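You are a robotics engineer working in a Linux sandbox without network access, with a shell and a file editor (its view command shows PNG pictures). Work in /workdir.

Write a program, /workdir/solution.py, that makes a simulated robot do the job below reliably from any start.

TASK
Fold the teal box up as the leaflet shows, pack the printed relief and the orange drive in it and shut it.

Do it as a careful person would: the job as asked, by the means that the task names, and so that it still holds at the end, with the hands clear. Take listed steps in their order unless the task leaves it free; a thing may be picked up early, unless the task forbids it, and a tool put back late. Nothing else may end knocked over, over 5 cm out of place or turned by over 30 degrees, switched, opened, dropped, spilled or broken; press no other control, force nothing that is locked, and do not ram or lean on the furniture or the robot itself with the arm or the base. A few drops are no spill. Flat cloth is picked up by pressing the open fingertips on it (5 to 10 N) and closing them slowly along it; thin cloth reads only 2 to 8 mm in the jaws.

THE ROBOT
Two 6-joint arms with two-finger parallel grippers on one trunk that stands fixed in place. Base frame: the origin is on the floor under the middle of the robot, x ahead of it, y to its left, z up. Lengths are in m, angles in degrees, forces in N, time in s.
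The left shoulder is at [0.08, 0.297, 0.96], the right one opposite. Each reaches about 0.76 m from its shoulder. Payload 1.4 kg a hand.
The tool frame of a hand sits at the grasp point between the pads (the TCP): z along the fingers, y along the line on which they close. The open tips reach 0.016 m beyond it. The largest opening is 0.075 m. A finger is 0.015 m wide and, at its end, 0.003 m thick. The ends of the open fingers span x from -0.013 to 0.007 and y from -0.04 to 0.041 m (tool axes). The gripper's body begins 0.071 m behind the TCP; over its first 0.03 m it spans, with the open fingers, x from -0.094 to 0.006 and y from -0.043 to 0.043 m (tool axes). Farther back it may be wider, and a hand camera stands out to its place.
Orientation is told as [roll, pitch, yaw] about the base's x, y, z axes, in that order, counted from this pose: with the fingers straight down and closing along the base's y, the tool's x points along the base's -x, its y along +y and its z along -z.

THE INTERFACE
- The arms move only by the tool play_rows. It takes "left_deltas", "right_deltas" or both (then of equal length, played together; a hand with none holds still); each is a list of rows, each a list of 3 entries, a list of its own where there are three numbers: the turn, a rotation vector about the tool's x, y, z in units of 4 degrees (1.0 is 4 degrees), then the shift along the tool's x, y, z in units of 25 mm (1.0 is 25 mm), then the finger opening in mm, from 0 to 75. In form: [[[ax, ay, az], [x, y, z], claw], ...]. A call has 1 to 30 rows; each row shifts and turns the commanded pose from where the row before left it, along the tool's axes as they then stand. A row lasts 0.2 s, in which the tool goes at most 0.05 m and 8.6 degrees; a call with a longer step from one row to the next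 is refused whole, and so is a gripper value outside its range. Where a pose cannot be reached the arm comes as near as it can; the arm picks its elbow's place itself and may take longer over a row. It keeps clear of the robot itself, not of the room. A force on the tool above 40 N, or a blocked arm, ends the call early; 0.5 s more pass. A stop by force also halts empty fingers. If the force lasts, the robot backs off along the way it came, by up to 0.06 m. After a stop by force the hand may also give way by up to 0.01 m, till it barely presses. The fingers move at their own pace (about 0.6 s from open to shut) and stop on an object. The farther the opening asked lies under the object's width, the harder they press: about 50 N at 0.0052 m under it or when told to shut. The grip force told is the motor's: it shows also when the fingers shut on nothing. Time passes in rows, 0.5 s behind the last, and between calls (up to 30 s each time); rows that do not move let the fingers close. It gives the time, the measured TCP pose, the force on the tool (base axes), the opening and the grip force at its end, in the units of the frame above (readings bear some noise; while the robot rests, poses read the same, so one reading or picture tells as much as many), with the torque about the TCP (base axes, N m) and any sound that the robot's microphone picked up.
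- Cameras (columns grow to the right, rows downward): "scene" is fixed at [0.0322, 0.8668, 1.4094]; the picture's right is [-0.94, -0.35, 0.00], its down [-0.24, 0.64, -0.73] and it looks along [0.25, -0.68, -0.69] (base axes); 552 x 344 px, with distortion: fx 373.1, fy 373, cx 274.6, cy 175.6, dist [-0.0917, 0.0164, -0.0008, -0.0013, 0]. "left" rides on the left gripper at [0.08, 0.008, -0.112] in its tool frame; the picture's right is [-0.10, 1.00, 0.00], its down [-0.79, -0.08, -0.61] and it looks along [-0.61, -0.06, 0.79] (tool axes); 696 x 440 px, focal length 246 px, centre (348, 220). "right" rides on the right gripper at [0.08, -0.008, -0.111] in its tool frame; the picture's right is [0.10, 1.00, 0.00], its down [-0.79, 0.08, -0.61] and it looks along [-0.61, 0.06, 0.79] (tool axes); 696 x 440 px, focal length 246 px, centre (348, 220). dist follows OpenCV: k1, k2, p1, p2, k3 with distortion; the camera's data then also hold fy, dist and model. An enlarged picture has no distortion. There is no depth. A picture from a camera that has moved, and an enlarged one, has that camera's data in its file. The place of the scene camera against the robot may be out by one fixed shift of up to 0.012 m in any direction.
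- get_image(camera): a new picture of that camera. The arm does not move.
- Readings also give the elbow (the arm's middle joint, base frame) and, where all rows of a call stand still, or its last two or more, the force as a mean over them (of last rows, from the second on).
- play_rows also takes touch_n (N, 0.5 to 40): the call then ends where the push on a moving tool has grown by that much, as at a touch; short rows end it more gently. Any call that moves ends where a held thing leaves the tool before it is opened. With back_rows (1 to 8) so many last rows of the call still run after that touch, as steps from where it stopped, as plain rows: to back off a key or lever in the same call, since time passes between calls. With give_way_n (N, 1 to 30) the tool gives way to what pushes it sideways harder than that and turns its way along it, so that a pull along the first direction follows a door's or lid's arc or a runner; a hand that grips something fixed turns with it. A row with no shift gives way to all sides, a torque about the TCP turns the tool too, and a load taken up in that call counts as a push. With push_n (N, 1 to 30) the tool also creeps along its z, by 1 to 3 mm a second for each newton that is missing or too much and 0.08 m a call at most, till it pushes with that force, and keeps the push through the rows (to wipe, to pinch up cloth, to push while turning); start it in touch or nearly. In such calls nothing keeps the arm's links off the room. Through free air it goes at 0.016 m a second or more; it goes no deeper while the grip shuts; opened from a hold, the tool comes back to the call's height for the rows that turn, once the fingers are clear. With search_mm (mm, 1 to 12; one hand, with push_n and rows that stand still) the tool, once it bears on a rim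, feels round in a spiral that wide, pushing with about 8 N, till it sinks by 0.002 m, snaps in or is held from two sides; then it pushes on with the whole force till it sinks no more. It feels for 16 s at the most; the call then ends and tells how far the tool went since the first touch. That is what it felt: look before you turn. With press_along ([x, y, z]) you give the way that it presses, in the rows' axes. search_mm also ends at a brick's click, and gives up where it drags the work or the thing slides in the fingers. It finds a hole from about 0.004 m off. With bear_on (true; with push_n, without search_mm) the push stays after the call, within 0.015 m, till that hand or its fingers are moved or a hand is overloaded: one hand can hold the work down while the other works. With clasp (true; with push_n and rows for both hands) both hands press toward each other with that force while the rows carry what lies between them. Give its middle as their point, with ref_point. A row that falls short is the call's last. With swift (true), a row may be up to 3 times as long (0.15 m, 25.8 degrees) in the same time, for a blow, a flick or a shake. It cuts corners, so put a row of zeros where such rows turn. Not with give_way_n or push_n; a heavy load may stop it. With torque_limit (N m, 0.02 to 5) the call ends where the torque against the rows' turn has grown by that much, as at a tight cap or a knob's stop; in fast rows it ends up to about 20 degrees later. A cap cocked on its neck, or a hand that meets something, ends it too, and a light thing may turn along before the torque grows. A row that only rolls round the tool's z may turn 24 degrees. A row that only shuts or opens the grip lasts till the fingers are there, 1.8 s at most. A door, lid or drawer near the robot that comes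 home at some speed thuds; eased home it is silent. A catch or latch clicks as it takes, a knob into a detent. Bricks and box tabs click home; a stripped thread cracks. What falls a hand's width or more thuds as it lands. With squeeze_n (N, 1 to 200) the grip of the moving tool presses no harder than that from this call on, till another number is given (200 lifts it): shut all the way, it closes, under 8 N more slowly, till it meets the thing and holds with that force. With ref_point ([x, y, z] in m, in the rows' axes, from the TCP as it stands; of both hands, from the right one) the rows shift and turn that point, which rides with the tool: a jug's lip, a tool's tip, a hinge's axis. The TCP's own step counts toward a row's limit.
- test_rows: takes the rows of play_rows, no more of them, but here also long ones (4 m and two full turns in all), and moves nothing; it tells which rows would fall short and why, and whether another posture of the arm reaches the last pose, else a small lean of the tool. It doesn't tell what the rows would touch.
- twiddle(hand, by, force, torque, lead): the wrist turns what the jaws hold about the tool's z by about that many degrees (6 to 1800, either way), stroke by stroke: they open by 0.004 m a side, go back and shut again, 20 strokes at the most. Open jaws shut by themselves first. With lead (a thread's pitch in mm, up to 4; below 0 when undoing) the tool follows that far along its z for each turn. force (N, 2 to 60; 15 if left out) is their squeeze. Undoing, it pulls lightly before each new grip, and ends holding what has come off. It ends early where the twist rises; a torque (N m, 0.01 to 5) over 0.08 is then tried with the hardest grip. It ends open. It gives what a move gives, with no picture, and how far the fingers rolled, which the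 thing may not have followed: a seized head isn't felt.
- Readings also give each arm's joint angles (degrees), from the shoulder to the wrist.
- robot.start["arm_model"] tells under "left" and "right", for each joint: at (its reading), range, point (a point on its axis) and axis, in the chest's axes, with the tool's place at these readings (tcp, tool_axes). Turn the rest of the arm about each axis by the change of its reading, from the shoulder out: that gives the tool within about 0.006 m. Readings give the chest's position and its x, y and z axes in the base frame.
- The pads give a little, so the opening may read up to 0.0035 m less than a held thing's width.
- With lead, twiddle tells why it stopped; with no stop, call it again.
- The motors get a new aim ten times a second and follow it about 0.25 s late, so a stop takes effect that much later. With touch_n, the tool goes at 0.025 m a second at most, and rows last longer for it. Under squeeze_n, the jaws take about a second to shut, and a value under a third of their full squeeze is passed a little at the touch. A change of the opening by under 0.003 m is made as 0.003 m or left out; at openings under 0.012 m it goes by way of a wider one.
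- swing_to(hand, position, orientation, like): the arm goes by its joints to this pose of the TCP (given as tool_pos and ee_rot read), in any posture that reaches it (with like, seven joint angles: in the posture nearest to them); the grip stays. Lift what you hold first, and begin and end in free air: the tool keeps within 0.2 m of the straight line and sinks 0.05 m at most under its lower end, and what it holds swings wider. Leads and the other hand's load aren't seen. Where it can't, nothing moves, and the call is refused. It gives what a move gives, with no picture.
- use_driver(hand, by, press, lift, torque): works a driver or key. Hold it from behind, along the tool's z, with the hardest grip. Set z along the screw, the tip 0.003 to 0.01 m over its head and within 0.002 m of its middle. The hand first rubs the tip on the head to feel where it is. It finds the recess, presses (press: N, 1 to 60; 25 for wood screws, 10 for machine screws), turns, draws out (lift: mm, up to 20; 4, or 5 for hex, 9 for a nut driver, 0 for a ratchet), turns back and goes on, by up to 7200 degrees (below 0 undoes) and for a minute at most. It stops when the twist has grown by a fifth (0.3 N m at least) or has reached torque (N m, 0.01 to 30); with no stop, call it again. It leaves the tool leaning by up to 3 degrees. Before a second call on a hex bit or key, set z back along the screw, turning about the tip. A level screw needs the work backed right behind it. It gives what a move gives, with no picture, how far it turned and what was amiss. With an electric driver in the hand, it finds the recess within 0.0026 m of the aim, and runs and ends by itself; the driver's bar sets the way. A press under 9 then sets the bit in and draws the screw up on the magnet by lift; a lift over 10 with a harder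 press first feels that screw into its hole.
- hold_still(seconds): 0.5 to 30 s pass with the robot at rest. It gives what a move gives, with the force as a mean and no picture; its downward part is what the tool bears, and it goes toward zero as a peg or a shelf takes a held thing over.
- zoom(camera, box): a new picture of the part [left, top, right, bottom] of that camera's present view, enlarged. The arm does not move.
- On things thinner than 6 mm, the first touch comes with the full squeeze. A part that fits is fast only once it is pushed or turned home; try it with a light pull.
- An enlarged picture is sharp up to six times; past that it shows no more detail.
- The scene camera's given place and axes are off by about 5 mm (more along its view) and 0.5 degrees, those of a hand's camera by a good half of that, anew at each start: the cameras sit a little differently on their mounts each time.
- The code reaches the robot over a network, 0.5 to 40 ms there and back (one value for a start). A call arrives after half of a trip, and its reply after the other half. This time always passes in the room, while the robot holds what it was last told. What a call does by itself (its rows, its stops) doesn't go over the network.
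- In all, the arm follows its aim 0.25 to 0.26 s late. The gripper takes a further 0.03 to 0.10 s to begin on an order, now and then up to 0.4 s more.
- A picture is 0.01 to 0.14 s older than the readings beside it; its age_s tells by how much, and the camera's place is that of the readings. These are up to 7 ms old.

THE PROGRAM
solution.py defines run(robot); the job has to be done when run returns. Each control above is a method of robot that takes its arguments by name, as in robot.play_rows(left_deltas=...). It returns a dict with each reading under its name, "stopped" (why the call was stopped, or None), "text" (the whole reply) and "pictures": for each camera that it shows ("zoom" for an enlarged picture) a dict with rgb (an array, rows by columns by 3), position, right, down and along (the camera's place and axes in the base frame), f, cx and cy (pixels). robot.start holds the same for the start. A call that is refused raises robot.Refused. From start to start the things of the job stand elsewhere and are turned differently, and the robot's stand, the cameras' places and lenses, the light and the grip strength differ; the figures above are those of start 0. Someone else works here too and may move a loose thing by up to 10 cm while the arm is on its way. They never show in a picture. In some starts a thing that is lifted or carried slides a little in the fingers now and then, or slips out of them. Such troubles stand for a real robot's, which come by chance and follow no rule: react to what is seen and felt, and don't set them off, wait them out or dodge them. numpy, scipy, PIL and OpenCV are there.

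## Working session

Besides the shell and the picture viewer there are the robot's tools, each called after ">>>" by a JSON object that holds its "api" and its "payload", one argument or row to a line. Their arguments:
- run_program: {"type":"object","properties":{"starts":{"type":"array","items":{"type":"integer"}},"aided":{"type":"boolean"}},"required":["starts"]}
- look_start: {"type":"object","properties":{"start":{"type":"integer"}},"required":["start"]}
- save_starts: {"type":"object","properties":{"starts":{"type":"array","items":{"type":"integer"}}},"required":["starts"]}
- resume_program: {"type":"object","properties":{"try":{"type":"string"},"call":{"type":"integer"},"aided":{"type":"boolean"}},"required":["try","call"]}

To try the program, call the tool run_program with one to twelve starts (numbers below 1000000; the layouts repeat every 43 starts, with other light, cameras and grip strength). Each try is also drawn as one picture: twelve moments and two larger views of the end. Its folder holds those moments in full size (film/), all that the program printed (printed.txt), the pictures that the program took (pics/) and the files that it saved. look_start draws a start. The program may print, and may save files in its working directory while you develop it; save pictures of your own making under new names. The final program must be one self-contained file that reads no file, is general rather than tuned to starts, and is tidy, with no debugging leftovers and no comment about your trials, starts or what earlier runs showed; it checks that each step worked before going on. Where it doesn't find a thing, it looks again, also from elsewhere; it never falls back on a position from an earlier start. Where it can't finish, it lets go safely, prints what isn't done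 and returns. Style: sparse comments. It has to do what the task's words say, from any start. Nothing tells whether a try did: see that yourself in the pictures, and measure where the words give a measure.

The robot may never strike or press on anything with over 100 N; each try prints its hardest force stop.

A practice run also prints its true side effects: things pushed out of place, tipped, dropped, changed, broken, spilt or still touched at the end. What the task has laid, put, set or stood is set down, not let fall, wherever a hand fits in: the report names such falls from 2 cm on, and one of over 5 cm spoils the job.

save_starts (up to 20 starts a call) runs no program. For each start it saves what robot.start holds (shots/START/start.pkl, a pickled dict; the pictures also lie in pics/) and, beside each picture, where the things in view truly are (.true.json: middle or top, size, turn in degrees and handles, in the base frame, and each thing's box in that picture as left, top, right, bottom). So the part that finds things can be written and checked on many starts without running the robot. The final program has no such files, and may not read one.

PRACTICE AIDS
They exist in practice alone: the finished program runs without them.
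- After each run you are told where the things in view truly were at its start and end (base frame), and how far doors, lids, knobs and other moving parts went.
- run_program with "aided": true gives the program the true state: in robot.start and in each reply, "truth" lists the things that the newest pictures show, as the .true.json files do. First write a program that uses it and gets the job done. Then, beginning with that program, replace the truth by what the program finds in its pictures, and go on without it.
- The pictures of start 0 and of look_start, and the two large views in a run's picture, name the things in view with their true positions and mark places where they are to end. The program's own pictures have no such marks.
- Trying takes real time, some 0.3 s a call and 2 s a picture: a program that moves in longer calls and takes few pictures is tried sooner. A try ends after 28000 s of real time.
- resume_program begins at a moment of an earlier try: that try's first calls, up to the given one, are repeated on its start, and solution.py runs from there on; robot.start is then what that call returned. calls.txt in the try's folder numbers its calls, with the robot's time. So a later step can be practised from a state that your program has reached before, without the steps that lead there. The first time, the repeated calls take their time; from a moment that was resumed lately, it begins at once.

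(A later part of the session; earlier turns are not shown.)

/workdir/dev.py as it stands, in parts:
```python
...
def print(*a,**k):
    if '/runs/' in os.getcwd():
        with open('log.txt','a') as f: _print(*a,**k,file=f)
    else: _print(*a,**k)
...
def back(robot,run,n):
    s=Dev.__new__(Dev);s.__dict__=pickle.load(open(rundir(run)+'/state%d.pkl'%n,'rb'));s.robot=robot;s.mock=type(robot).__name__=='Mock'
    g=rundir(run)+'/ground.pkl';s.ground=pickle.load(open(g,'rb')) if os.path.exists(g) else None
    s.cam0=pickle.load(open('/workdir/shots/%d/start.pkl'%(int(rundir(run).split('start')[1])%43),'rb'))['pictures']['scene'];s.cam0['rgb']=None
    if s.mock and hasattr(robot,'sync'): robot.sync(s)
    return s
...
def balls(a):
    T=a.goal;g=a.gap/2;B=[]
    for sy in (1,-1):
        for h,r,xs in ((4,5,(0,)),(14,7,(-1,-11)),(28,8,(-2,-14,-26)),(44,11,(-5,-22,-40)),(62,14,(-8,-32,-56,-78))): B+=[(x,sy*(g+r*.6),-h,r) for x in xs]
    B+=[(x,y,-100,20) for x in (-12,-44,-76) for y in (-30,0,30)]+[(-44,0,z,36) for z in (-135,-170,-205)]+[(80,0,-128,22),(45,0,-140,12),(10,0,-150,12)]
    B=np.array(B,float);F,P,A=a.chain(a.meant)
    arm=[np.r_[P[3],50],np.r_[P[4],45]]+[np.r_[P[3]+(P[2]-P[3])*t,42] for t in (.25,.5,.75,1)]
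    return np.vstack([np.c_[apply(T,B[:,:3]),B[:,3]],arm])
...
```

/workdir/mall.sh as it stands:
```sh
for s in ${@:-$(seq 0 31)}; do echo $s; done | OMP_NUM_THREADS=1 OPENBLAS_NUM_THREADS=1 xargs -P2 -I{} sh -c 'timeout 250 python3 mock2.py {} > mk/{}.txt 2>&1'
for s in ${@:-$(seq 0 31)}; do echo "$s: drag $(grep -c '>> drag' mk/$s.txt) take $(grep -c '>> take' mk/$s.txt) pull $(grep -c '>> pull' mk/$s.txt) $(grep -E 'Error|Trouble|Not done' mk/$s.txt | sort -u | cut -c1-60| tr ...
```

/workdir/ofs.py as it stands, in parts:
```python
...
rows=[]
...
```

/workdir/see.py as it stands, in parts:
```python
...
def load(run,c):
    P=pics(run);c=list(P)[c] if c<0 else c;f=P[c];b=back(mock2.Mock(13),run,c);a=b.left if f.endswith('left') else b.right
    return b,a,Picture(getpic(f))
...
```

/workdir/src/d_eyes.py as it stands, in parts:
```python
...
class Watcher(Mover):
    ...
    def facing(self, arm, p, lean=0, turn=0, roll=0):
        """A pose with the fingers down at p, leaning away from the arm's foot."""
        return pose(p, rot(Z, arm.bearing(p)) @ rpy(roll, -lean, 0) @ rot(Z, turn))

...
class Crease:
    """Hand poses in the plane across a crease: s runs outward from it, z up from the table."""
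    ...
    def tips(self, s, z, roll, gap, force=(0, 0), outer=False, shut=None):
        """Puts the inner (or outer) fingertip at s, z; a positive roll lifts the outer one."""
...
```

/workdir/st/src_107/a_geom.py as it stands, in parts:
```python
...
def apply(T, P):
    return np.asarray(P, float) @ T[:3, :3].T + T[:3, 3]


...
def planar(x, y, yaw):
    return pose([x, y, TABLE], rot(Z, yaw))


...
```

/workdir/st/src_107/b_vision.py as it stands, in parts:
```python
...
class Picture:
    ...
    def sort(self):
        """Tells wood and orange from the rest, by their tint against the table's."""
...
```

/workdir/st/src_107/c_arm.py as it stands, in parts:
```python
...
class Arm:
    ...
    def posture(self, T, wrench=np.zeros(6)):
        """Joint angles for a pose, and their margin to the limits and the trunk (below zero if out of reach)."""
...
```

```bash
cd /workdir; grep -n "look\|>>\|Trouble\|STOP" runs/107_start7/log.txt | cut -c1-130 | head -70; cat ofs.py
```

```text
12:32 >> survey t=43
16:39 >> fold_sides t=53
17:39 >> drag [380. 140.   0.] t=53
18:50 look l 231 0.90 [ 343.8  342.9 -140. ] [-18.2  -0.1  -0. ] 
19:50 >> drag [380. 140.   0.] t=74
20:63 look l 203 0.93 [ 290.1  307.5 -107.7] [-17.9  -0.5   0.3] 
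21:63 >> drag [380. 140.   0.] t=97
22:74 look l 234 0.88 [310.7 215.9 -66.5] [-17.3   0.9   0.5] 
23:74 >> drag [380. 140.   0.] t=116
24:85 look l 256 0.90 [352.3 170.6 -39.3] [-17.7   1.6   0.7] 
25:85 >> drag [380. 140.   0.] t=131
26:99 look l 255 0.75 [362.9 128.6 -15.5] [-17.1  -0.4   0.5] 
27:99 >> drag [380. 140.   0.] t=149
28:115 look l 260 0.81 [373.7 134.8  -4.9] [-18.3  -0.2   0.1] 
29:115 >> drag [380. 140.   0.] t=168
30:131 look l 234 0.73 [377.4 138.4  -1.7] [-18.6   0.4   0.3] 
31:132 >> raise_flap side+ t=187
32:136 look l 202 0.91 [377.9 137.6  -2.1] [-18.1  -0.4  -0.1] s+=0/0
35:146 look l 199 0.90 [376.9 137.5  -2.2] [-18.1  -0.5  -0.2] s+=0/0
38:157 look l 198 0.90 [376.1 137.7  -2.2] [-16.9  -0.3  -0.2] s+=0/0
41:167 look l 195 0.92 [374.6 137.9  -2.2] [-17.4  -0.1  -0.2] s+=0/0
44:176 look l 204 0.90 [374.1 137.7  -2.2] [-16.9  -0.3  -0.2] s+=0/2
47:186 look l 207 0.91 [369.2 138.7  -2.2] [-17.8   0.7  -0.2] s+=0/3
50:196 look l 176 0.84 [364.3 139.5  -2.5] [-16.7  -0.5   0.5] s+=0/3
53:205 look l 182 0.85 [356.5 140.9  -2.8] [-16.5  -0.1   0.2] s+=0/5
56:214 look l 174 0.84 [345.  142.9  -3.1] [-17.   -0.1  -0.1] s+=1/7
57:Trouble: the box has slid away
58:214 >> recover t=297
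59:223 look l 224 0.73 [344.9 144.   -2.9] [-17.1   1.    0.1] 
60:223 >> fold_sides t=312
61:223 >> drag [380. 140.   0.] t=312
62:236 look l 207 0.78 [371.7 140.1  -1.1] [-17.3   0.1   0.9] 
63:237 >> raise_flap side+ t=328
64:241 look l 188 0.91 [371.6 139.4  -1.3] [-17.4  -0.6   0.7] s+=1/7
67:252 look l 182 0.86 [361.6 141.2  -1.6] [-16.4   0.2   0.4] s+=0/7
70:263 look l 173 0.83 [350.5 142.1  -1.8] [-16.5   0.1   0.2] s+=2/7
73:274 look l 174 0.83 [338.8 143.3  -2. ] [-16.2  -0.7   0. ] s+=1/8
74:Trouble: the box has slid away
75:274 >> recover t=374
76:283 look l 223 0.73 [338.4 144.5  -1.9] [-16.6   0.5   0.1] 
77:283 >> fold_sides t=389
78:283 >> drag [380. 140.   0.] t=389
79:296 look l 206 0.78 [372.2 140.    0.2] [-17.8   1.    0.2] 
80:297 >> raise_flap side+ t=405
81:301 look l 177 0.86 [372.6 138.9   0.2] [-17.4  -0.1   0.2] s+=4/8
84:310 look l 176 0.86 [362.  140.4  -0.5] [-17.   -0.6   0.5] s+=3/9
87:319 look l 225 0.85 [348.8 141.5  -0.5] [-16.2  -0.5   0.5] s+=5/10
90:330 look l 219 0.85 [331.2 142.5  -1.1] [-16.8  -0.5  -0.1] s+=5/10
91:Trouble: the box has slid away
92:330 >> recover t=449
93:339 look l 224 0.72 [331.2 144.1  -1. ] [-16.8   1.1  -0. ] 
94:339 >> fold_sides t=465
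95:339 >> drag [380. 140.   0.] t=465
96:352 look l 211 0.81 [370.3 139.5   0.8] [-18.7   0.5  -0.2] 
97:353 >> raise_flap side+ t=481
98:357 look l 231 0.87 [371.1 139.2   0.9] [-17.9   0.2  -0.1] s+=8/10
99:362 STOP stopped in row 12 (left hand): the force on the tool passed its limit at 40 N (the readings are from after the stop); 
100:Trouble: a move was cut short: stopped in row 12 (left hand): the force on the tool passed its limit at 40 N (the readings are
101:362 >> recover t=492
102:371 look l 221 0.72 [368.9 141.3   0.8] [-17.1   2.3   0.8] 
103:371 >> fold_sides t=508
104:372 >> raise_flap side+ t=509
105:376 look l 179 0.87 [368.7 139.1   0.7] [-17.3   0.1   0.7] s+=3/11
108:388 look l 217 0.84 [352.4 140.7   0.1] [-16.6  -0.3   0.1] s+=5/10
111:398 look l 221 0.83 [339.3 142.3  -0.4] [-16.7   0.3   0.6] s+=4/10
112:Trouble: the box has slid away
import re,glob,sys
import numpy as np
rows=[]
for f in sorted(glob.glob('runs/%s_*/log.txt'%sys.argv[1])):
    name=None;prev=None;ops=[]
    for l in open(f):
        m=re.match(r'\d+ >> (\S+) ?(\S*)',l)
        if m:
            name=m[2] if m[1]=='raise_flap' else None;prev=None;ops=[];continue
        if not name: continue
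        m=re.match(r'(\d+) look l \d+ \S+ \[([^\]]*)\] \[[^\]]*\] \S+=(-?\d+)/(-?\d+)',l)
        if m:
            B=np.array(m[2].split(),float);cur=(int(m[3]),int(m[4]),B)
            if prev and ops: rows.append((name,ops[-1],prev[0],prev[1],cur[0],cur[1],np.hypot(*(B-prev[2])[:2]),f[5:].split('/')[0].replace('start',''),m[1]))
            prev=cur;ops=[]
        else:
            m=re.match(r'\d+ (sq|roll|over|overfold|crush) ',l)
            if m: ops.append(m[1])
import pickle;pickle.dump(rows,open('/tmp/rows.pkl','wb'))
for name in sorted({r[0] for r in rows}):
    for op in sys.argv[2:]:
        R=sorted(r for r in rows if r[0]==name and r[1]==op)
        if R: print(name,op,' '.join('%d/%d>%d/%d%s'%(*r[2:6],'(s%d)'%r[6] if r[6]>5 else '') for r in R))
```

```bash
cd /workdir; python3 ofs.py '10[67]' >/dev/null; python3 - <<'E'
import pickle
R=pickle.load(open('/tmp/rows.pkl','rb'))
import collections
for name in sorted({r[0] for r in R}):
    print(name,' '.join('%d/%d>%d%s'%(r[2],r[3],r[5],'s%d'%r[6] if r[6]>5 else '') for r in sorted((r for r in R if r[0]==name and 0<r[3]<16),key=lambda r:r[3])))
    z=[r for r in R if r[0]==name and r[3]==0]
    print('   from 0:',sorted(r[5] for r in z))
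E
```

```text
flap 0/1>14 0/1>15 0/1>15 0/1>14 0/1>14 5/13>21 4/14>22 14/14>38 12/14>39 13/14>38 13/14>37 14/15>44 13/15>40 13/15>45 14/15>47 14/15>44 14/15>38
   from 0: [13, 14, 14, 15, 15, 15, 15, 18]
side+ 1/1>11 0/2>3s5 3/3>8 3/3>10 0/3>3 0/3>5s7 4/5>14s7 0/5>7s11 4/6>11s6 0/6>7s7 5/7>14s11 1/7>9s11 3/7>17s12 1/7>7s10 0/7>7s11 2/7>8s11 6/8>26 2/8>15s14 5/8>16 6/8>22 6/8>13s18 8/8>28 4/8>9s10 2/9>9s9 2/9>10s11 5/9>12 5/9>17s10 3/9>10s13 8/10>27 8/10>26 8/10>29 5/10>11s14 8/10>28 5/10>10s17 5/10>10s13 8/11>28 8/11>29 9/11>29 7/11>28 3/11>10s16 7/12>27 10/13>31 8/13>31 12/14>32 11/14>28 11/15>28
   from 0: [0, 0, 0, 0, 0, 0, 0, 0, 0, 0, 0, 0, 1, 2, 3, 3, 5, 6, 6, 7, 7, 8, 8, 8, 8, 8, 9, 9, 10, 10, 10, 11, 13]
side- 0/1>12 7/11>28 8/12>29 7/12>24 8/12>25 11/12>27 8/12>22 8/12>27 7/12>17 7/12>28 8/12>30 8/12>30 4/13>23 7/13>27 7/13>28 9/13>30 14/13>28 13/14>28 9/14>30s6 14/14>31 9/14>30
   from 0: [0, 0, 0, 1, 11, 12, 12, 12, 12, 12, 12, 12, 12, 12, 13, 13, 13, 13, 13, 14, 14, 14, 14]
top 0/1>4 1/2>4 5/2>2 9/2>6 2/3>5 2/3>6 2/3>4 3/3>4 1/3>5 2/3>5s6 1/4>4 1/4>7 1/4>6 2/4>4 2/4>7s7 3/4>5s9 3/4>7s6 4/4>7s6 4/4>7s5 3/4>6 4/4>8 4/4>7 3/4>6 3/4>7s11 3/5>6 2/5>7s5 3/5>13 0/5>12 4/5>6 5/5>6 3/6>13 2/6>7 3/6>11 6/6>13 5/6>8s9 4/6>7 4/6>8s8 16/6>9 2/7>14 3/7>9 3/7>13 7/7>14 11/7>11 7/7>14 6/7>8 8/7>13 6/7>12 6/7>7 6/7>13 11/8>10 7/8>14 9/8>15 7/8>15 6/9>9 6/9>9 3/9>13 25/9>13 10/10>12 3/11>18 16/11>18 1/12>17 12/12>20 15/12>18 3/13>17 4/13>13 4/13>14 2/13>17 2/13>18 16/13>20 16/13>18 14/13>18 29/13>17 14/14>21 3/14>15 2/14>18 16/14>17 15/14>20 2/15>17 17/15>21 16/15>20
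   from 0: [1, 2, 2, 3, 3, 3, 3, 3, 3, 4, 4, 4, 4, 4, 4, 4, 4, 5, 5]
wing+ 3/1>13 2/1>10 4/1>10 3/2>12 7/6>28 13/7>25 13/8>28 12/8>25 13/8>32 13/8>30 14/9>32 13/10>33 12/10>32 13/10>37 14/10>31 11/12>34 15/13>34 15/13>30 11/13>36
   from 0: [0, 0, 0, 0, 0, 0, 0, 0, 0, 0, 0, 0, 0, 0, 0, 0, 1, 1, 2, 6, 7, 8, 8, 8, 8, 9, 10, 10, 13, 13]
wing- 8/1>0 8/1>1 7/1>1 10/1>0 2/1>14 11/1>0 11/1>1 2/1>1 2/1>2 5/1>15 0/1>16 3/2>16 11/7>30 13/13>29 13/13>34 15/14>37 14/14>36 13/14>37 14/15>39 9/15>38
   from 0: [0, 0, 0, 0, 0, 0, 1, 1, 1, 7, 13, 13, 14, 14, 15, 15, 16, 17]
```

```bash
cd /workdir; awk '/>> raise_flap top/{p=1} p' runs/107_start9/log.txt | cut -c1-170 | head -90
```

```text
269 >> raise_flap top t=437
273 look l 229 0.74 [361.5 140.7   1. ] [12.5  3.7  1. ] top=2/0
279 sq in [-18.    1.9] out [48.7 -0.4] F [-0.8 -5.5 24.4] gap 66.7 13 fe-=83
280 roll in [-16.9   7.4] out [40.1 31.7] F [-0.4 -3.7 21.6] gap 62.0 10 top=17 inn=23
284 look l 186 0.76 [360.7 140.2   1.1] [11.7  3.2  1.1] top=5/2
290 sq in [-15.   3.] out [49.4  0.9] F [ 0.3 -4.8 24.4] gap 64.4 12 top=2 inn=6
291 roll in [-15.2   5.4] out [36.  27.6] F [-2.  -4.7 21.4] gap 55.8 4 top=16 inn=30 fe+=83
295 look l 225 0.75 [363.3 140.4   0.7] [12.3  2.4  0.7] top=9/2 inn=0/9
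300 sq in [-18.9   6.4] out [47.1  5.3] F [-0.6  0.7 23.2] gap 66.0 13 top=2 inn=10
301 roll in [-21.2   3.4] out [31.  30.3] F [-0.3 -1.  20.9] gap 58.7 0 top=22 inn=33
306 look l 239 0.82 [363.  140.7   0.7] [12.   2.7  0.7] top=16/6 inn=0/13
312 sq in [-18.5   6.7] out [46.2  5.6] F [-2.3  1.7 22. ] gap 64.7 13 top=6 inn=15
313 roll in [-23.4   3.7] out [26.8 29.4] F [-0.5 -2.2 18.6] gap 56.4 0 top=26 inn=36
318 look l 186 0.74 [364.2 140.4   0.7] [12.2  2.4  0.7] top=25/9 inn=0/16
323 sq in [-24.4   6.2] out [43.3  5.6] F [-1.1 -0.8 23.3] gap 67.7 9 top=9 inn=18
324 roll in [-23.8   3.5] out [23.8 28.4] F [-1.4 -1.6 19.7] gap 53.8 0 top=30 inn=44
329 look l 205 0.79 [363.5 141.7   0.7] [11.5  3.7  0.7] top=29/13 inn=0/21
334 sq in [-29.5   7.5] out [40.1  6. ] F [ 0.  -1.1 22.4] gap 69.6 5 top=13 inn=23
335 roll in [-27.1   3.4] out [20.5 27.8] F [-1.3 -2.4 22. ] gap 53.5 0 top=38 inn=50
340 look l 194 0.76 [363.6 141.8   0.8] [11.6  3.8  0.8] top=39/17 inn=0/25
344 sq in [-28.2   6.8] out [28.9  4.7] F [-1.4  0.8 23.9] gap 57.1 3 top=24 inn=35
345 roll in [-29.9   3.7] out [ 8.9 23.7] F [-1.8 -0.8 22.5] gap 43.6 0 top=48 inn=55
346 over in [-26.5   4. ] out [-9.1 13.4] F [-0.8  1.2 23.9] gap 19.8 14 fe-=85 top=70 inn=91 fe+=85
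351 look l 163 0.63 [364.  141.4   0.7] [12.   3.4  0.7] top=84/38 inn=0/50
351 >> raise_front t=557
357 sq in [-16.6   7.2] out [49.1  6.8] F [-0.4 -0.6 23.5] gap 65.7 8 fe-=83 top=50 inn=51
358 roll in [-17.6   3.1] out [34.9 31. ] F [-0.4 -2.  23.9] gap 59.4 1 fro=38 top=54
363 look l 282 0.81 [364.7 141.5   0.7] [12.7  3.5  0.7] fro=19/18 top=83/38 inn=0/50
369 sq in [-26.1   8.1] out [44.5  7.5] F [-0.6 -0.8 23.3] gap 70.6 6 fro=17 top=45
370 roll in [-25.9   3.2] out [24.4 29.5] F [-0.3 -1.5 21.8] gap 56.8 0 fe-=85 fro=62 top=48
375 look l 289 0.77 [365.  142.    0.8] [12.   3.   0.8] fro=26/32 top=91/38 inn=0/50
379 sq in [-28.3   5.4] out [32.3  4.1] F [-0.5  1.1 22.9] gap 60.7 3 fe-=83 fro=43 top=42
380 roll in [-31.7   3.5] out [12.6 26.3] F [-0.9 -0.9 22.7] gap 49.8 0 s-=84 fe-=88 fro=84 top=39 fe+=88
385 look l 268 0.86 [365.2 142.1   0.8] [12.2  3.1  0.8] fro=43/44 top=83/38 inn=0/50
391 sq in [-36.5   6.1] out [24.5  4.1] F [-0.6  0.7 21.4] gap 61.1 3 fe-=83 fro=55 fe+=85
392 roll in [-37.2   2.9] out [ 5.2 17.7] F [-0.9 -1.3 22.6] gap 44.9 2 s-=77 fe-=131 fro=97 top=35 s+=79 inn=48 fe+=143
397 look l 221 0.76 [365.  142.7   0.7] [12.   3.7  0.7] fro=54/56 top=76/35 inn=0/47
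404 look r 161 0.81 [366.1 140.4   0.5] [13.1  1.4  0.5] top=77/35 inn=0/47
404 >> roll_over t=640
406 up in [-46.4  89.2] out [-3.9 27.5] F [-1.1 -8.2  0.9] gap 74.9 1 s-=78 fe-=99 fro=92 top=33 fe+=98
410 154.7283774243906 in [-31.9  63.8] out [ 1.2 28.3] F [-0.6 -3.5 -1.4] gap 48.5 1 
412 170 in [-32.6  51.3] out [ 3.7 23.8] F [-0.8 -2.7  0.7] gap 45.5 0 fe-=91 fro=87 top=36 inn=58 fe+=91
416 185 in [-35.3  38.5] out [ 3.4 16.3] F [-0.8 -1.2  3.5] gap 44.6 0 s-=82 fe-=94 fro=91 s+=82 inn=75 fe+=94
417 200 in [-32.7  33.8] out [ 2.5 16.4] F [ 0.1 -0.9  5.6] gap 39.3 2 fe-=92 top=38 inn=84 fe+=92
418 215 in [-29.4  21.8] out [3.6 8.5] F [0.2 0.1 3.2] gap 35.6 1 s-=85 fe-=89 fro=87 top=52 s+=85 inn=88 fe+=89
419 228 in [-25.3  18.3] out [2.4 5.8] F [1.1 1.1 2.5] gap 30.4 2 inn=95
420 low in [-27.8   3.9] out [3.2 4. ] F [1.3 0.7 6.1] gap 31.0 6 top=58 inn=88
421 clamp in [-6.2  3.1] out [2.4 3.2] F [ 0.5 -0.2  2. ] gap 8.6 26 s-=88 fro=90 top=64 s+=88 inn=116
422 eased in [-7.6  4.2] out [1.  4.3] F [ 0.7  1.8 14. ] gap 8.6 26 
426 look r 209 0.79 [366.5 143.7   0.8] [13.5  5.7  0.8] fro=56/56 top=83/38 inn=23/68
426 >> roll_over t=672
430 up in [-49.5  76.2] out [ 0.4 25.8] F [-1.2 -9.7  1.2] gap 70.9 3 fe-=92 top=38 s+=85 inn=68 fe+=92
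431 175 in [-36.4  48.3] out [ 1.6 26.4] F [-1.  -5.7 -0.8] gap 43.9 2 
434 185 in [-36.4  23.6] out [2.2 3.4] F [-1.2 -1.2  1.2] gap 43.6 0 fe-=89 fro=83 top=45 s+=87 inn=84 fe+=89
435 200 in [-36.8  18.4] out [1.4 1.2] F [0.4 0.6 2.3] gap 41.9 1 top=41 inn=90
436 STOP stopped in row 2 (right hand): the held thing left the tool; the commanded pose is now the measured one
438 STOP stopped in row 1 (right hand): the held thing left the tool; the commanded pose is now the measured one
440 STOP stopped in row 1 (right hand): the held thing left the tool; the commanded pose is now the measured one
442 215 in [-31.8  12.9] out [1.7 0.9] F [-1.1 -1.8  5.2] gap 35.6 1 fro=85 s+=88 inn=98
443 228 in [-27.7  13. ] out [1.4 1.2] F [-0.7 -1.7  5.3] gap 31.4 3 fro=86 inn=106
444 low in [-28.6   2.9] out [3.4 3.8] F [ 0.9 -1.9  7.3] gap 32.0 7 fro=88 top=44 inn=99
445 clamp in [-6.9  3.1] out [1.7 3.5] F [-0.7 -1.9  2. ] gap 8.6 57 fro=91 top=58 inn=121
446 eased in [-7.2  3.6] out [1.7 3.7] F [-0.7  1.3 13.7] gap 8.9 14 top=60 inn=119
450 look r 244 0.83 [366.7 143.5   1.2] [12.7  5.5  1.2] fro=56/56 top=84/38 inn=24/71
450 >> roll_over t=704
453 up in [-50.   74.4] out [ 0.3 24.9] F [ 0.1 -9.3  1.5] gap 70.6 2 fe-=91 top=38 s+=85 inn=71 fe+=92
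454 175 in [-36.1  46.5] out [ 2.  24.7] F [-0.8 -6.1 -0.6] gap 43.9 3 
456 185 in [-35.1  23.9] out [3.6 3.8] F [-0.3  0.   0.9] gap 43.6 0 fe-=89 fro=82 top=44 s+=88 inn=86 fe+=89
457 200 in [-34.7  18.1] out [2.4 1.5] F [ 0.2 -0.3  2.4] gap 40.6 0 top=41 inn=93
458 STOP stopped in row 2 (right hand): the held thing left the tool; the commanded pose is now the measured one
460 215 in [-31.2  13.4] out [2.2 1. ] F [-0.2 -0.7  4.3] gap 35.6 1 fro=85 inn=99
461 STOP stopped in row 2 (right hand): the held thing left the tool; the commanded pose is now the measured one
463 228 in [-25.5  13.1] out [2.4 1.2] F [-0.4 -1.1  6.3] gap 30.4 2 fro=87 top=43 inn=106
464 low in [-27.5   3.6] out [3.9 4.1] F [ 0.9 -1.9  6.8] gap 31.4 7 top=45 inn=99
465 clamp in [-5.7  3.4] out [2.5 3.7] F [-0.4 -0.5  2.5] gap 8.3 58 fro=91 top=58 inn=122
466 eased in [-7.2  4.2] out [1.7 4.3] F [-0.9  1.1 15. ] gap 8.9 14 top=60 inn=119
470 look r 208 0.83 [366.9 141.9   1.3] [12.9  4.9  0.3] fro=57/56 top=84/38 inn=25/71
470 >> roll_over t=731
475 up in [-50.9  78.1] out [-1.2 28.8] F [ 1.  -8.8  0.2] gap 70.0 3 fe-=91 top=38 s+=85 inn=71 fe+=92
476 175 in [-36.5  50.1] out [ 1.7 28.4] F [-0.3 -7.  -1.2] gap 43.9 3 
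478 185 in [-35.7  26.3] out [2.9 6.1] F [-1.3 -2.1  1.8] gap 43.6 1 fe-=89 fro=81 top=43 s+=88 inn=84 fe+=89
480 200 in [-35.   16.4] out [2.4 0.8] F [-0.7 -2.3  2.9] gap 40.6 0 inn=91
481 STOP stopped in row 2 (right hand): the held thing left the tool; the commanded pose is now the measured one
483 215 in [-31.7  12.6] out [1.8 0.7] F [ 3.2 -0.9  9.1] gap 35.6 4 fro=84 top=38 s+=89 inn=102
484 228 in [-29.   12.5] out [0.6 0.4] F [ 0.1 -2.5  4.3] gap 32.0 7 fro=86 top=30 inn=115
485 STOP stopped in row 3 (right hand): the held thing left the tool; the commanded pose is now the measured one
489 low in [-28.2   3.7] out [3.8 4.7] F [ 2.9 -1.6  8.4] gap 32.0 6 fro=89 top=43 s+=87 inn=100
490 clamp in [-6.5  2.7] out [2.1 3.1] F [ 0.5 -2.8  3. ] gap 8.6 55 fro=91 top=57 inn=122
491 eased in [-8.2  3.8] out [0.7 3.9] F [ 0.   0.1 13.5] gap 8.9 14 top=60 inn=120
495 look r 210 0.82 [367.9 141.3   1.4] [12.9  5.3  0.4] fro=56/56 top=84/38 inn=25/72
```

```bash
cd /workdir; cat > t2.py <<'E'
from dev import *
s=back(None,(107,9),421)
L,R=s.left,s.right
def put(a,p):
    q,m=a.posture(p[0],p[2]);a.meant=q;a.goal=p[0];a.gap=p[1];return m
for Bx in (365,385,405):
  s.box=planar(Bx,140,0);print('Bx',Bx)
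  Rs=[]
  for flip in (-1,1):
    for u in (35,55):
      for lean in (-24,-16,-8,0,8,16,24):
        c=Crease(s,R,[u,-86.6],[0,-1],flip,lean);p=c.tips(1.5,3.5,0,10,(0,-4),outer=True);m=put(R,p)
        if m>0: Rs.append(((flip,u,lean,round(m)),balls(R)))
  print([r[0] for r in Rs])
  Ls=[]
  for u in (-65,-45):
    for lean in (-10,0,10,20,30,40,50):
      for roll in (-40,-30,-20,-10,0,10,20,30,40):
        for turn in (-90,-45,0,45,90):
          T=s.facing(L,apply(s.box,[u,-81,48]),lean,turn,roll)
          if T[2,2]>-cos(47): continue
          m=put(L,aim(T,0,-20*Z))
          if m>3: Ls.append(((u,lean,roll,turn,round(m)),balls(L)))
  out=[]
  for kr,A in Rs:
    for kl,C in Ls: out.append((round((norm(A[:,None,:3]-C[:,:3],axis=2)-A[:,None,3]-C[:,3]).min()),kr,kl))
  out.sort(reverse=True)
  for kr,_ in Rs:
    print(kr,[(o[0],o[2]) for o in out if o[1]==kr and o[0]>15][:4])
E
python3 t2.py | sed 's/np.int64//g'
```

```text
Bx 365
[(-1, 35, 0, 23), (-1, 35, 8, 37), (-1, 35, 16, 48), (-1, 35, 24, 57), (-1, 55, 0, 11), (-1, 55, 8, 30), (-1, 55, 16, 43), (-1, 55, 24, 53)]
(-1, 35, 0, 23) [(17, (-45, 30, -30, -90, 44))]
(-1, 35, 8, 37) []
(-1, 35, 16, 48) []
(-1, 35, 24, 57) []
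(-1, 55, 0, 11) []
(-1, 55, 8, 30) []
(-1, 55, 16, 43) []
(-1, 55, 24, 53) []
Bx 385
[(-1, 35, 0, 11), (-1, 35, 8, 30), (-1, 35, 16, 43), (-1, 35, 24, 53), (-1, 55, 8, 21), (-1, 55, 16, 36), (-1, 55, 24, 48)]
(-1, 35, 0, 11) [(20, (-45, 30, -30, -90, 47)), (18, (-45, 40, -20, -90, 19))]
(-1, 35, 8, 30) []
(-1, 35, 16, 43) []
(-1, 35, 24, 53) []
(-1, 55, 8, 21) []
(-1, 55, 16, 36) []
(-1, 55, 24, 48) []
Bx 405
[(-1, 35, 8, 21), (-1, 35, 16, 36), (-1, 35, 24, 48), (-1, 55, 8, 8), (-1, 55, 16, 28), (-1, 55, 24, 42)]
(-1, 35, 8, 21) []
(-1, 35, 16, 36) []
(-1, 35, 24, 48) []
(-1, 55, 8, 8) [(20, (-65, 40, -20, -90, 19))]
(-1, 55, 16, 28) []
(-1, 55, 24, 42) []
```

```bash
cd /workdir; for d in runs/10[4-7]_*; do f=$d/log.txt; [ -f $f ] || f=$d/printed.txt; echo -n "$(basename $d): "; awk '/>> raise_front/&&!a{a=1;print last} /look l.*top=/{last=$0} / low in/&&!b{b=1;print "      ",$0} / clamp in/&&!c{c=1;print "      ",$0} /SOUND/&&c&&!e{e=1;print "      ",$0}' $f | sed -E 's/.*\] (top=.*)/\1/; s/in \[.*gap/gap/' | tr '\n' '|' | tr -s ' ' | cut -c1-210; echo; done | grep top
```

```text
104_start17: top=85/76 inn=0/8| 432 low gap 30.7 9 | 433 clamp gap 8.6 55 s+=89 top=80 s-=89 inn=101|
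104_start18: top=87/78 inn=0/7| 331 low gap 31.3 7 | 332 clamp gap 8.5 57 top=80 inn=101|
104_start2: top=81/71 inn=0/9| 345 low gap 31.3 5 | 346 clamp gap 8.5 60 fro=90 top=72 inn=108 s+=88| 347 SOUND click, click|
104_start20: top=84/76 inn=0/7| 429 low gap 45.0 31 fe-=98 fro=77 inn=14 s+=86 fe+=100| 430 clamp gap 44.6 56 fe-=89 fro=73 inn=19 fe+=91|
104_start3: top=78/70 inn=0/6| 335 low gap 31.2 8 | 336 clamp gap 8.8 54 inn=104 top=77| 337 SOUND click, click|
105_start0: top=82/73 inn=0/9| 445 low gap 32.2 14 inn=48| 446 clamp gap 8.8 21 s+=88 fro=90 top=72 inn=108| 447 SOUND click, click|
105_start14: top=84/78 inn=0/5| 1022 low gap 30.4 0 fro=88 inn=59| 1023 clamp gap 9.0 20 s-=88 top=74 s+=88 inn=106| 1024 SOUND click, click|
105_start16: top=85/80| 865 low gap 31.9 7 inn=50| 866 clamp gap 8.4 42 fro=90 top=71 inn=109 s+=88 s-=88| 867 SOUND click, click|
105_start18: top=79/78| 1055 low gap 30.6 4 inn=50| 1056 clamp gap 8.5 45 top=68 inn=112|
105_start20: top=78/67 inn=0/11| 914 low gap 33.8 15 s-=92 fe-=103 fro=72 top=70 inn=48 s+=92 fe+=103| 915 clamp gap 14.9 58 fro=88 top=-9 inn=130|
105_start24: top=79/73 inn=0/5| 446 low gap 31.0 7 inn=50| 447 clamp gap 8.6 58 s-=89 s+=88 fro=90 top=74 inn=106| 448 SOUND click, click|
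105_start8: top=76/9 inn=0/68| 618 low gap 31.4 5 s+=85 top=17 s-=85 inn=121| 619 clamp gap 29.1 52 top=9 inn=130|
106_start10: top=63/63 inn=10/6|
106_start11: top=8/63 inn=64/7| 853 low gap 31.6 3 inn=49| 854 clamp gap 8.4 57 top=72 s+=88 inn=109| 856 SOUND click, click|
106_start14: top=70/74 inn=9/2| 512 low gap 30.4 7 inn=52| 513 clamp gap 9.0 27 s-=88 fro=90 top=72 s+=88 inn=108| 515 SOUND click, click|
106_start18: top=8/64 inn=65/7| 579 low gap 31.6 3 | 580 clamp gap 8.2 58 fro=90 top=70 inn=110| 582 SOUND click, click|
106_start20: top=8/62 inn=63/7| 590 low gap 30.1 3 | 591 clamp gap 8.7 47 fro=90 top=72 inn=108| 593 SOUND click, click|
106_start4: top=8/64 inn=66/9| 480 low gap 30.7 4 inn=52| 481 clamp gap 8.8 25 fro=90 top=75 inn=105| 483 SOUND click, click|
106_start7: top=9/78 inn=84/7| 720 low gap 29.8 0 fe+=99 inn=14 top=88 fe-=108|
106_start8: top=76/76 inn=9/7| 517 low gap 31.4 5 inn=50| 518 clamp gap 8.3 55 fro=90 top=71 inn=109| 520 SOUND click, click|
107_start1: top=83/77 inn=0/5| 524 low gap 30.8 3 | 525 clamp gap 8.5 54 s-=88 fe-=90 s+=88 top=75 inn=106| 527 SOUND click, click|
107_start10: top=83/76 inn=0/5| 430 low gap 31.9 5 | 431 clamp gap 8.3 58 inn=108 top=72 s-=88 s+=88| 433 SOUND click, click|
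107_start11: top=85/77 inn=0/7| 411 low gap 30.7 4 fe-=91 inn=50 fe+=90| 412 clamp gap 8.9 18 s-=88 top=74 s+=88 inn=107| 414 SOUND click, click|
107_start12: top=84/76| 479 low gap 31.9 6 inn=49| 480 clamp gap 8.4 57 fro=90 top=70 inn=110 s+=88| 482 SOUND click, click|
107_start13: top=82/75 inn=0/6| 408 low gap 30.4 3 inn=51| 409 clamp gap 8.9 18 s-=89 top=71 inn=109| 411 SOUND click, click|
107_start15: top=79/73| 491 low gap 31.1 3 inn=50| 492 clamp gap 8.4 51 s+=88 top=72 inn=109| 494 SOUND click, click|
107_start20: top=83/75 inn=0/7| 468 low gap 31.0 3 fe-=90 inn=50| 469 clamp gap 8.4 40 s-=88 top=70 inn=110| 471 SOUND click, click|
107_start23: top=86/78 inn=0/6| 497 low gap 30.8 5 | 498 clamp gap 8.9 18 s+=88 fro=90 top=72 inn=108| 500 SOUND click, click|
107_start6: top=84/76 inn=0/7| 487 low gap 30.4 4 inn=51| 488 clamp gap 8.7 22 top=71 inn=109| 490 SOUND click, click|
107_start9: top=84/38 inn=0/50| 420 low gap 31.0 6 top=58 inn=88| 421 clamp gap 8.6 26 s-=88 fro=90 top=64 s+=88 inn=116|
```

```bash
cd /workdir; for d in runs/105_start8 runs/106_start8 runs/107_*; do f=$d/log.txt; echo -n "$(basename $d): "; awk '/>> raise_flap top/{p=1} />> raise_front/{p=0} p&&/ (sq|roll|over|overfold) in/{s=$0; sub(/.*gap /,"",s); n=split(s,a," "); o=""; for(i=3;i<=n;i++) if(a[i]~/^(top|inn)/) o=o a[i]; gsub(/op=|nn=/,"",o); if($2=="sq") printf " [%s", a[2]; else printf " %s:%s %s]", a[1],a[2],o} ' $f | cut -c1-260; echo; done
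```

```text
105_start8:  [10 58.9:9 t14i24] [15 48.6:8 t13i27] [7 58.6:0 t16i38] [14 56.3:0 t17i41] [6 57.3:0 t18i45] [8 55.0:0 t20i51] [7 55.7:0 t19i51] [1 54.7:0 t20i51] [9 45.8:0 t21i73] 22.7:2 i120]

106_start8:  [15 49.6:7 t18i13] [4 56.0:5 t33i16] [12 54.1:8 t40i17] [12 51.8:7 t47i18] [11 48.6:6 t52i18] [5 41.6:0 t72i18] 19.5:2 t105i13] 23.0:0 t134]

107_start1:  [10 55.8:6 t21i16] [15 49.5:3 t22i13] [4 58.7:0 t30i15] [12 57.6:0 t41i16] [11 55.9:0 t50i15] [6 52.2:0 t68i16] [2 40.3:0 t84i14] 16.3:2 t136i9]

107_start10:  [13 47.2:0 t3] [14 52.6:3 i13t19] [11 52.2:5 i15t24] [13 56.8:0 i16t35] [11 54.7:3 i16t39] [8 58.7:0 i15t46] [6 56.1:0 i15t54] [3 48.2:0 i16t73] [6 39.3:0 i13t88] 17.6:1 i11t134]

107_start11:  [17 48.0:0 t3] [14 50.8:9 t19i14] [17 54.8:6 t24i17] [9 60.4:0 t34i18] [4 58.8:0 t43i17] [10 52.0:0 t52i17] [7 49.6:0 t68i18] [2 41.7:0 t83i15] 16.3:5 t136i10]

107_start12:  [11 49.4:0 t2] [15 54.3:7 t20i14] [13 48.9:8 t24i15] [10 49.4:8 t25i15] [12 56.4:0 t28i14] [11 56.2:0 t31i14] [7 59.4:0 t43i15] [3 56.2:0 t54i15] [3 50.0:0 t74i15] [7 37.8:0 t88i13] 18.4:1 t129i10]

107_start13:  [12 46.5:0 t4] [12 52.8:3 t23i14] [14 48.6:6 t24i14] [13 58.5:2 t35i17] [12 58.1:0 t45i16] [9 54.7:0 t56i17] [9 48.1:0 t73i17] [7 35.9:0 t87i15] 16.7:12 t133i7]

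107_start15:  [14 55.4:4 t20i13] [13 53.2:7 t27i15] [4 58.9:1 t36i16] [10 56.2:0 t45i15] [12 53.7:0 t53i14] [3 52.9:0 t68i14] [2 40.5:0 t83i14] 17.5:2 t129i9]

107_start19:  [15 58.1:5 t21i15] [11 51.8:8 t23i14] [15 59.1:2 t33i17] [13 56.8:0 t41i17] [12 55.8:0 t50i18] [8 52.1:0 t61i17] [3 43.9:0 t78i17] 22.1:0 t94] 25.1:0 t104i14] [0 38.3:0 t93i10] 17.5:15 t141i8] 23.8:0 t134i11] 23.1:0 t136] 27.7:23 i3] 22.8:0 t140i11]

107_start20:  [10 49.9:0 t4] [13 48.4:4 t20i13] [16 54.2:7 t25i16] [13 57.3:2 t32i17] [12 56.4:1 t41i18] [10 53.0:0 t49i18] [6 52.7:0 t59i18] [4 47.4:0 t74i17] [2 39.1:0 t86i15] 17.0:0 t133i12]

107_start23:  [13 51.8:0 t3] [10 54.3:3 t21i13] [15 50.5:5 t23i14] [11 51.0:3 t23i12] [6 62.1:0 t36i16] [10 55.1:3 t44i16] [5 53.2:2 t53i17] [5 51.3:0 t68i16] [1 42.1:0 t78i15] 17.0:2 t112i9] 22.4:0 t137i12]

107_start6:  [15 48.3:0 t4] [11 49.0:6 t21i12] [14 52.1:6 t26i16] [12 58.1:3 t33i16] [8 57.0:4 t42i18] [5 54.0:0 t22] [12 51.3:5 t51i18] [8 47.9:0 t65i18] [3 43.3:0 t74i16] 16.3:2 t122i11] 22.8:0 t132i12]

107_start7: 
107_start9:  [13 62.0:10 t17i23] [12 55.8:4 t16i30] [13 58.7:0 t22i33] [13 56.4:0 t26i36] [9 53.8:0 t30i44] [5 53.5:0 t38i50] [3 43.6:0 t48i55] 19.8:14 t70i91]
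```

```bash
cd /workdir; grep -A4 ">> raise_flap top" runs/105_start8/log.txt | cut -c1-150 | head -6; ls runs | tail -3; grep -n "look" runs/107_start11/log.txt | grep "top=\|w+=\|w-=" | cut -c1-100 | head -24
```

```text
349 >> raise_flap top t=552
353 look l 209 0.77 [387.1 131.1  -8.6] [-6.9 -0.9  0.4] top=1/0
359 sq in [-16.9   1.9] out [47.6 -0.1] F [ 0.  -5.4 21.9] gap 64.6 10 s-=86 fe-=83
360 roll in [-13.2   5.6] out [40.7 29.3] F [-0.6 -6.1 20.4] gap 58.9 9 top=14 inn=24
364 look l 211 0.60 [387.5 129.2  -8.9] [-7.5 -2.8  0.1] top=6/1 inn=0/6
107_start6
107_start7
107_start9
82:254 look l 209 0.85 [393.2 141.4  -0.6] [ 0.2 -1.6  0.4] top=2/0
85:263 look l 200 0.83 [395.2 144.1  -1.5] [-0.8 -2.9  0.5] top=1/3
88:274 look l 200 0.84 [396.3 146.7  -1.6] [-0.7 -3.3  0.4] top=4/5
91:285 look l 202 0.81 [397.9 148.4  -2. ] [-1.1 -2.6  0. ] top=6/6
94:296 look l 242 0.85 [397.9 148.4  -2. ] [-1.1 -2.6  0. ] top=16/13
97:307 look l 201 0.79 [397.9 148.4  -1.9] [-1.1 -2.6  0.1] top=24/20 inn=0/5
100:318 look l 198 0.80 [397.9 148.9  -2. ] [-1.1 -2.1  0. ] top=30/26 inn=0/7
103:329 look l 204 0.82 [398.5 148.9  -2. ] [-0.5 -2.1 -0. ] top=41/36 inn=0/6
107:341 look l 167 0.67 [399.  147.   -2.1] [-1.  -3.  -0.1] top=85/77 inn=0/7
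111:351 look l 284 0.87 [398.8 147.1  -2. ] [-1.2 -3.9 -0. ] fro=12/16 top=89/77 inn=0/7
114:361 look l 286 0.79 [399.3 147.8  -2.1] [-0.7 -2.2 -0.1] fro=34/30 top=78/77 inn=0/7
117:373 look l 280 0.81 [399.5 147.   -2.1] [-0.5 -3.  -0.1] fro=32/38 top=68/77 inn=0/7
120:383 look l 302 0.79 [399.5 147.   -2.1] [-0.5 -2.  -0.1] fro=43/41 top=79/75 inn=0/7
123:395 look l 303 0.89 [399.4 146.5  -2.3] [-0.6 -2.5 -0.3] fro=54/54 top=70/66 inn=0/6
124:401 look r 145 0.84 [401.  143.7  -2.3] [ 1.  -2.3 -0.3] top=71/66 inn=0/6
137:417 look r 188 0.64 [400.6 146.3  -1.9] [0.6 0.3 0.1] fro=88/89 top=85/82 inn=45/97
140:424 look l 108 0.96 [399.5 145.6  -2.2] [-0.5 -0.4 -0.2] w+=2/0
143:435 look l 119 0.94 [401.4 145.7  -2.2] [ 0.4 -0.3 -0.2] w+=7/6
146:446 look l 83 0.91 [399.6 145.5  -1.7] [ 0.6 -0.5  0.3] w+=26/28
150:458 look l 104 0.90 [398.2 145.4  -0.9] [0.2 0.4 0.1] w+=65/65
152:468 look l 93 0.91 [397.6 145.2  -1.1] [-0.4 -0.8 -0.1] w+=94/94
154:472 look l 98 0.93 [398.6 144.6  -0.9] [ 0.6 -1.4  0.1] w-=2/0
157:483 look l 115 0.94 [396.9 144.9  -1.1] [-1.1 -1.1 -0.1] w-=13/14
160:494 look l 95 0.94 [396.7 145.2  -1. ] [-1.3 -0.8 -0. ] w-=35/37
```

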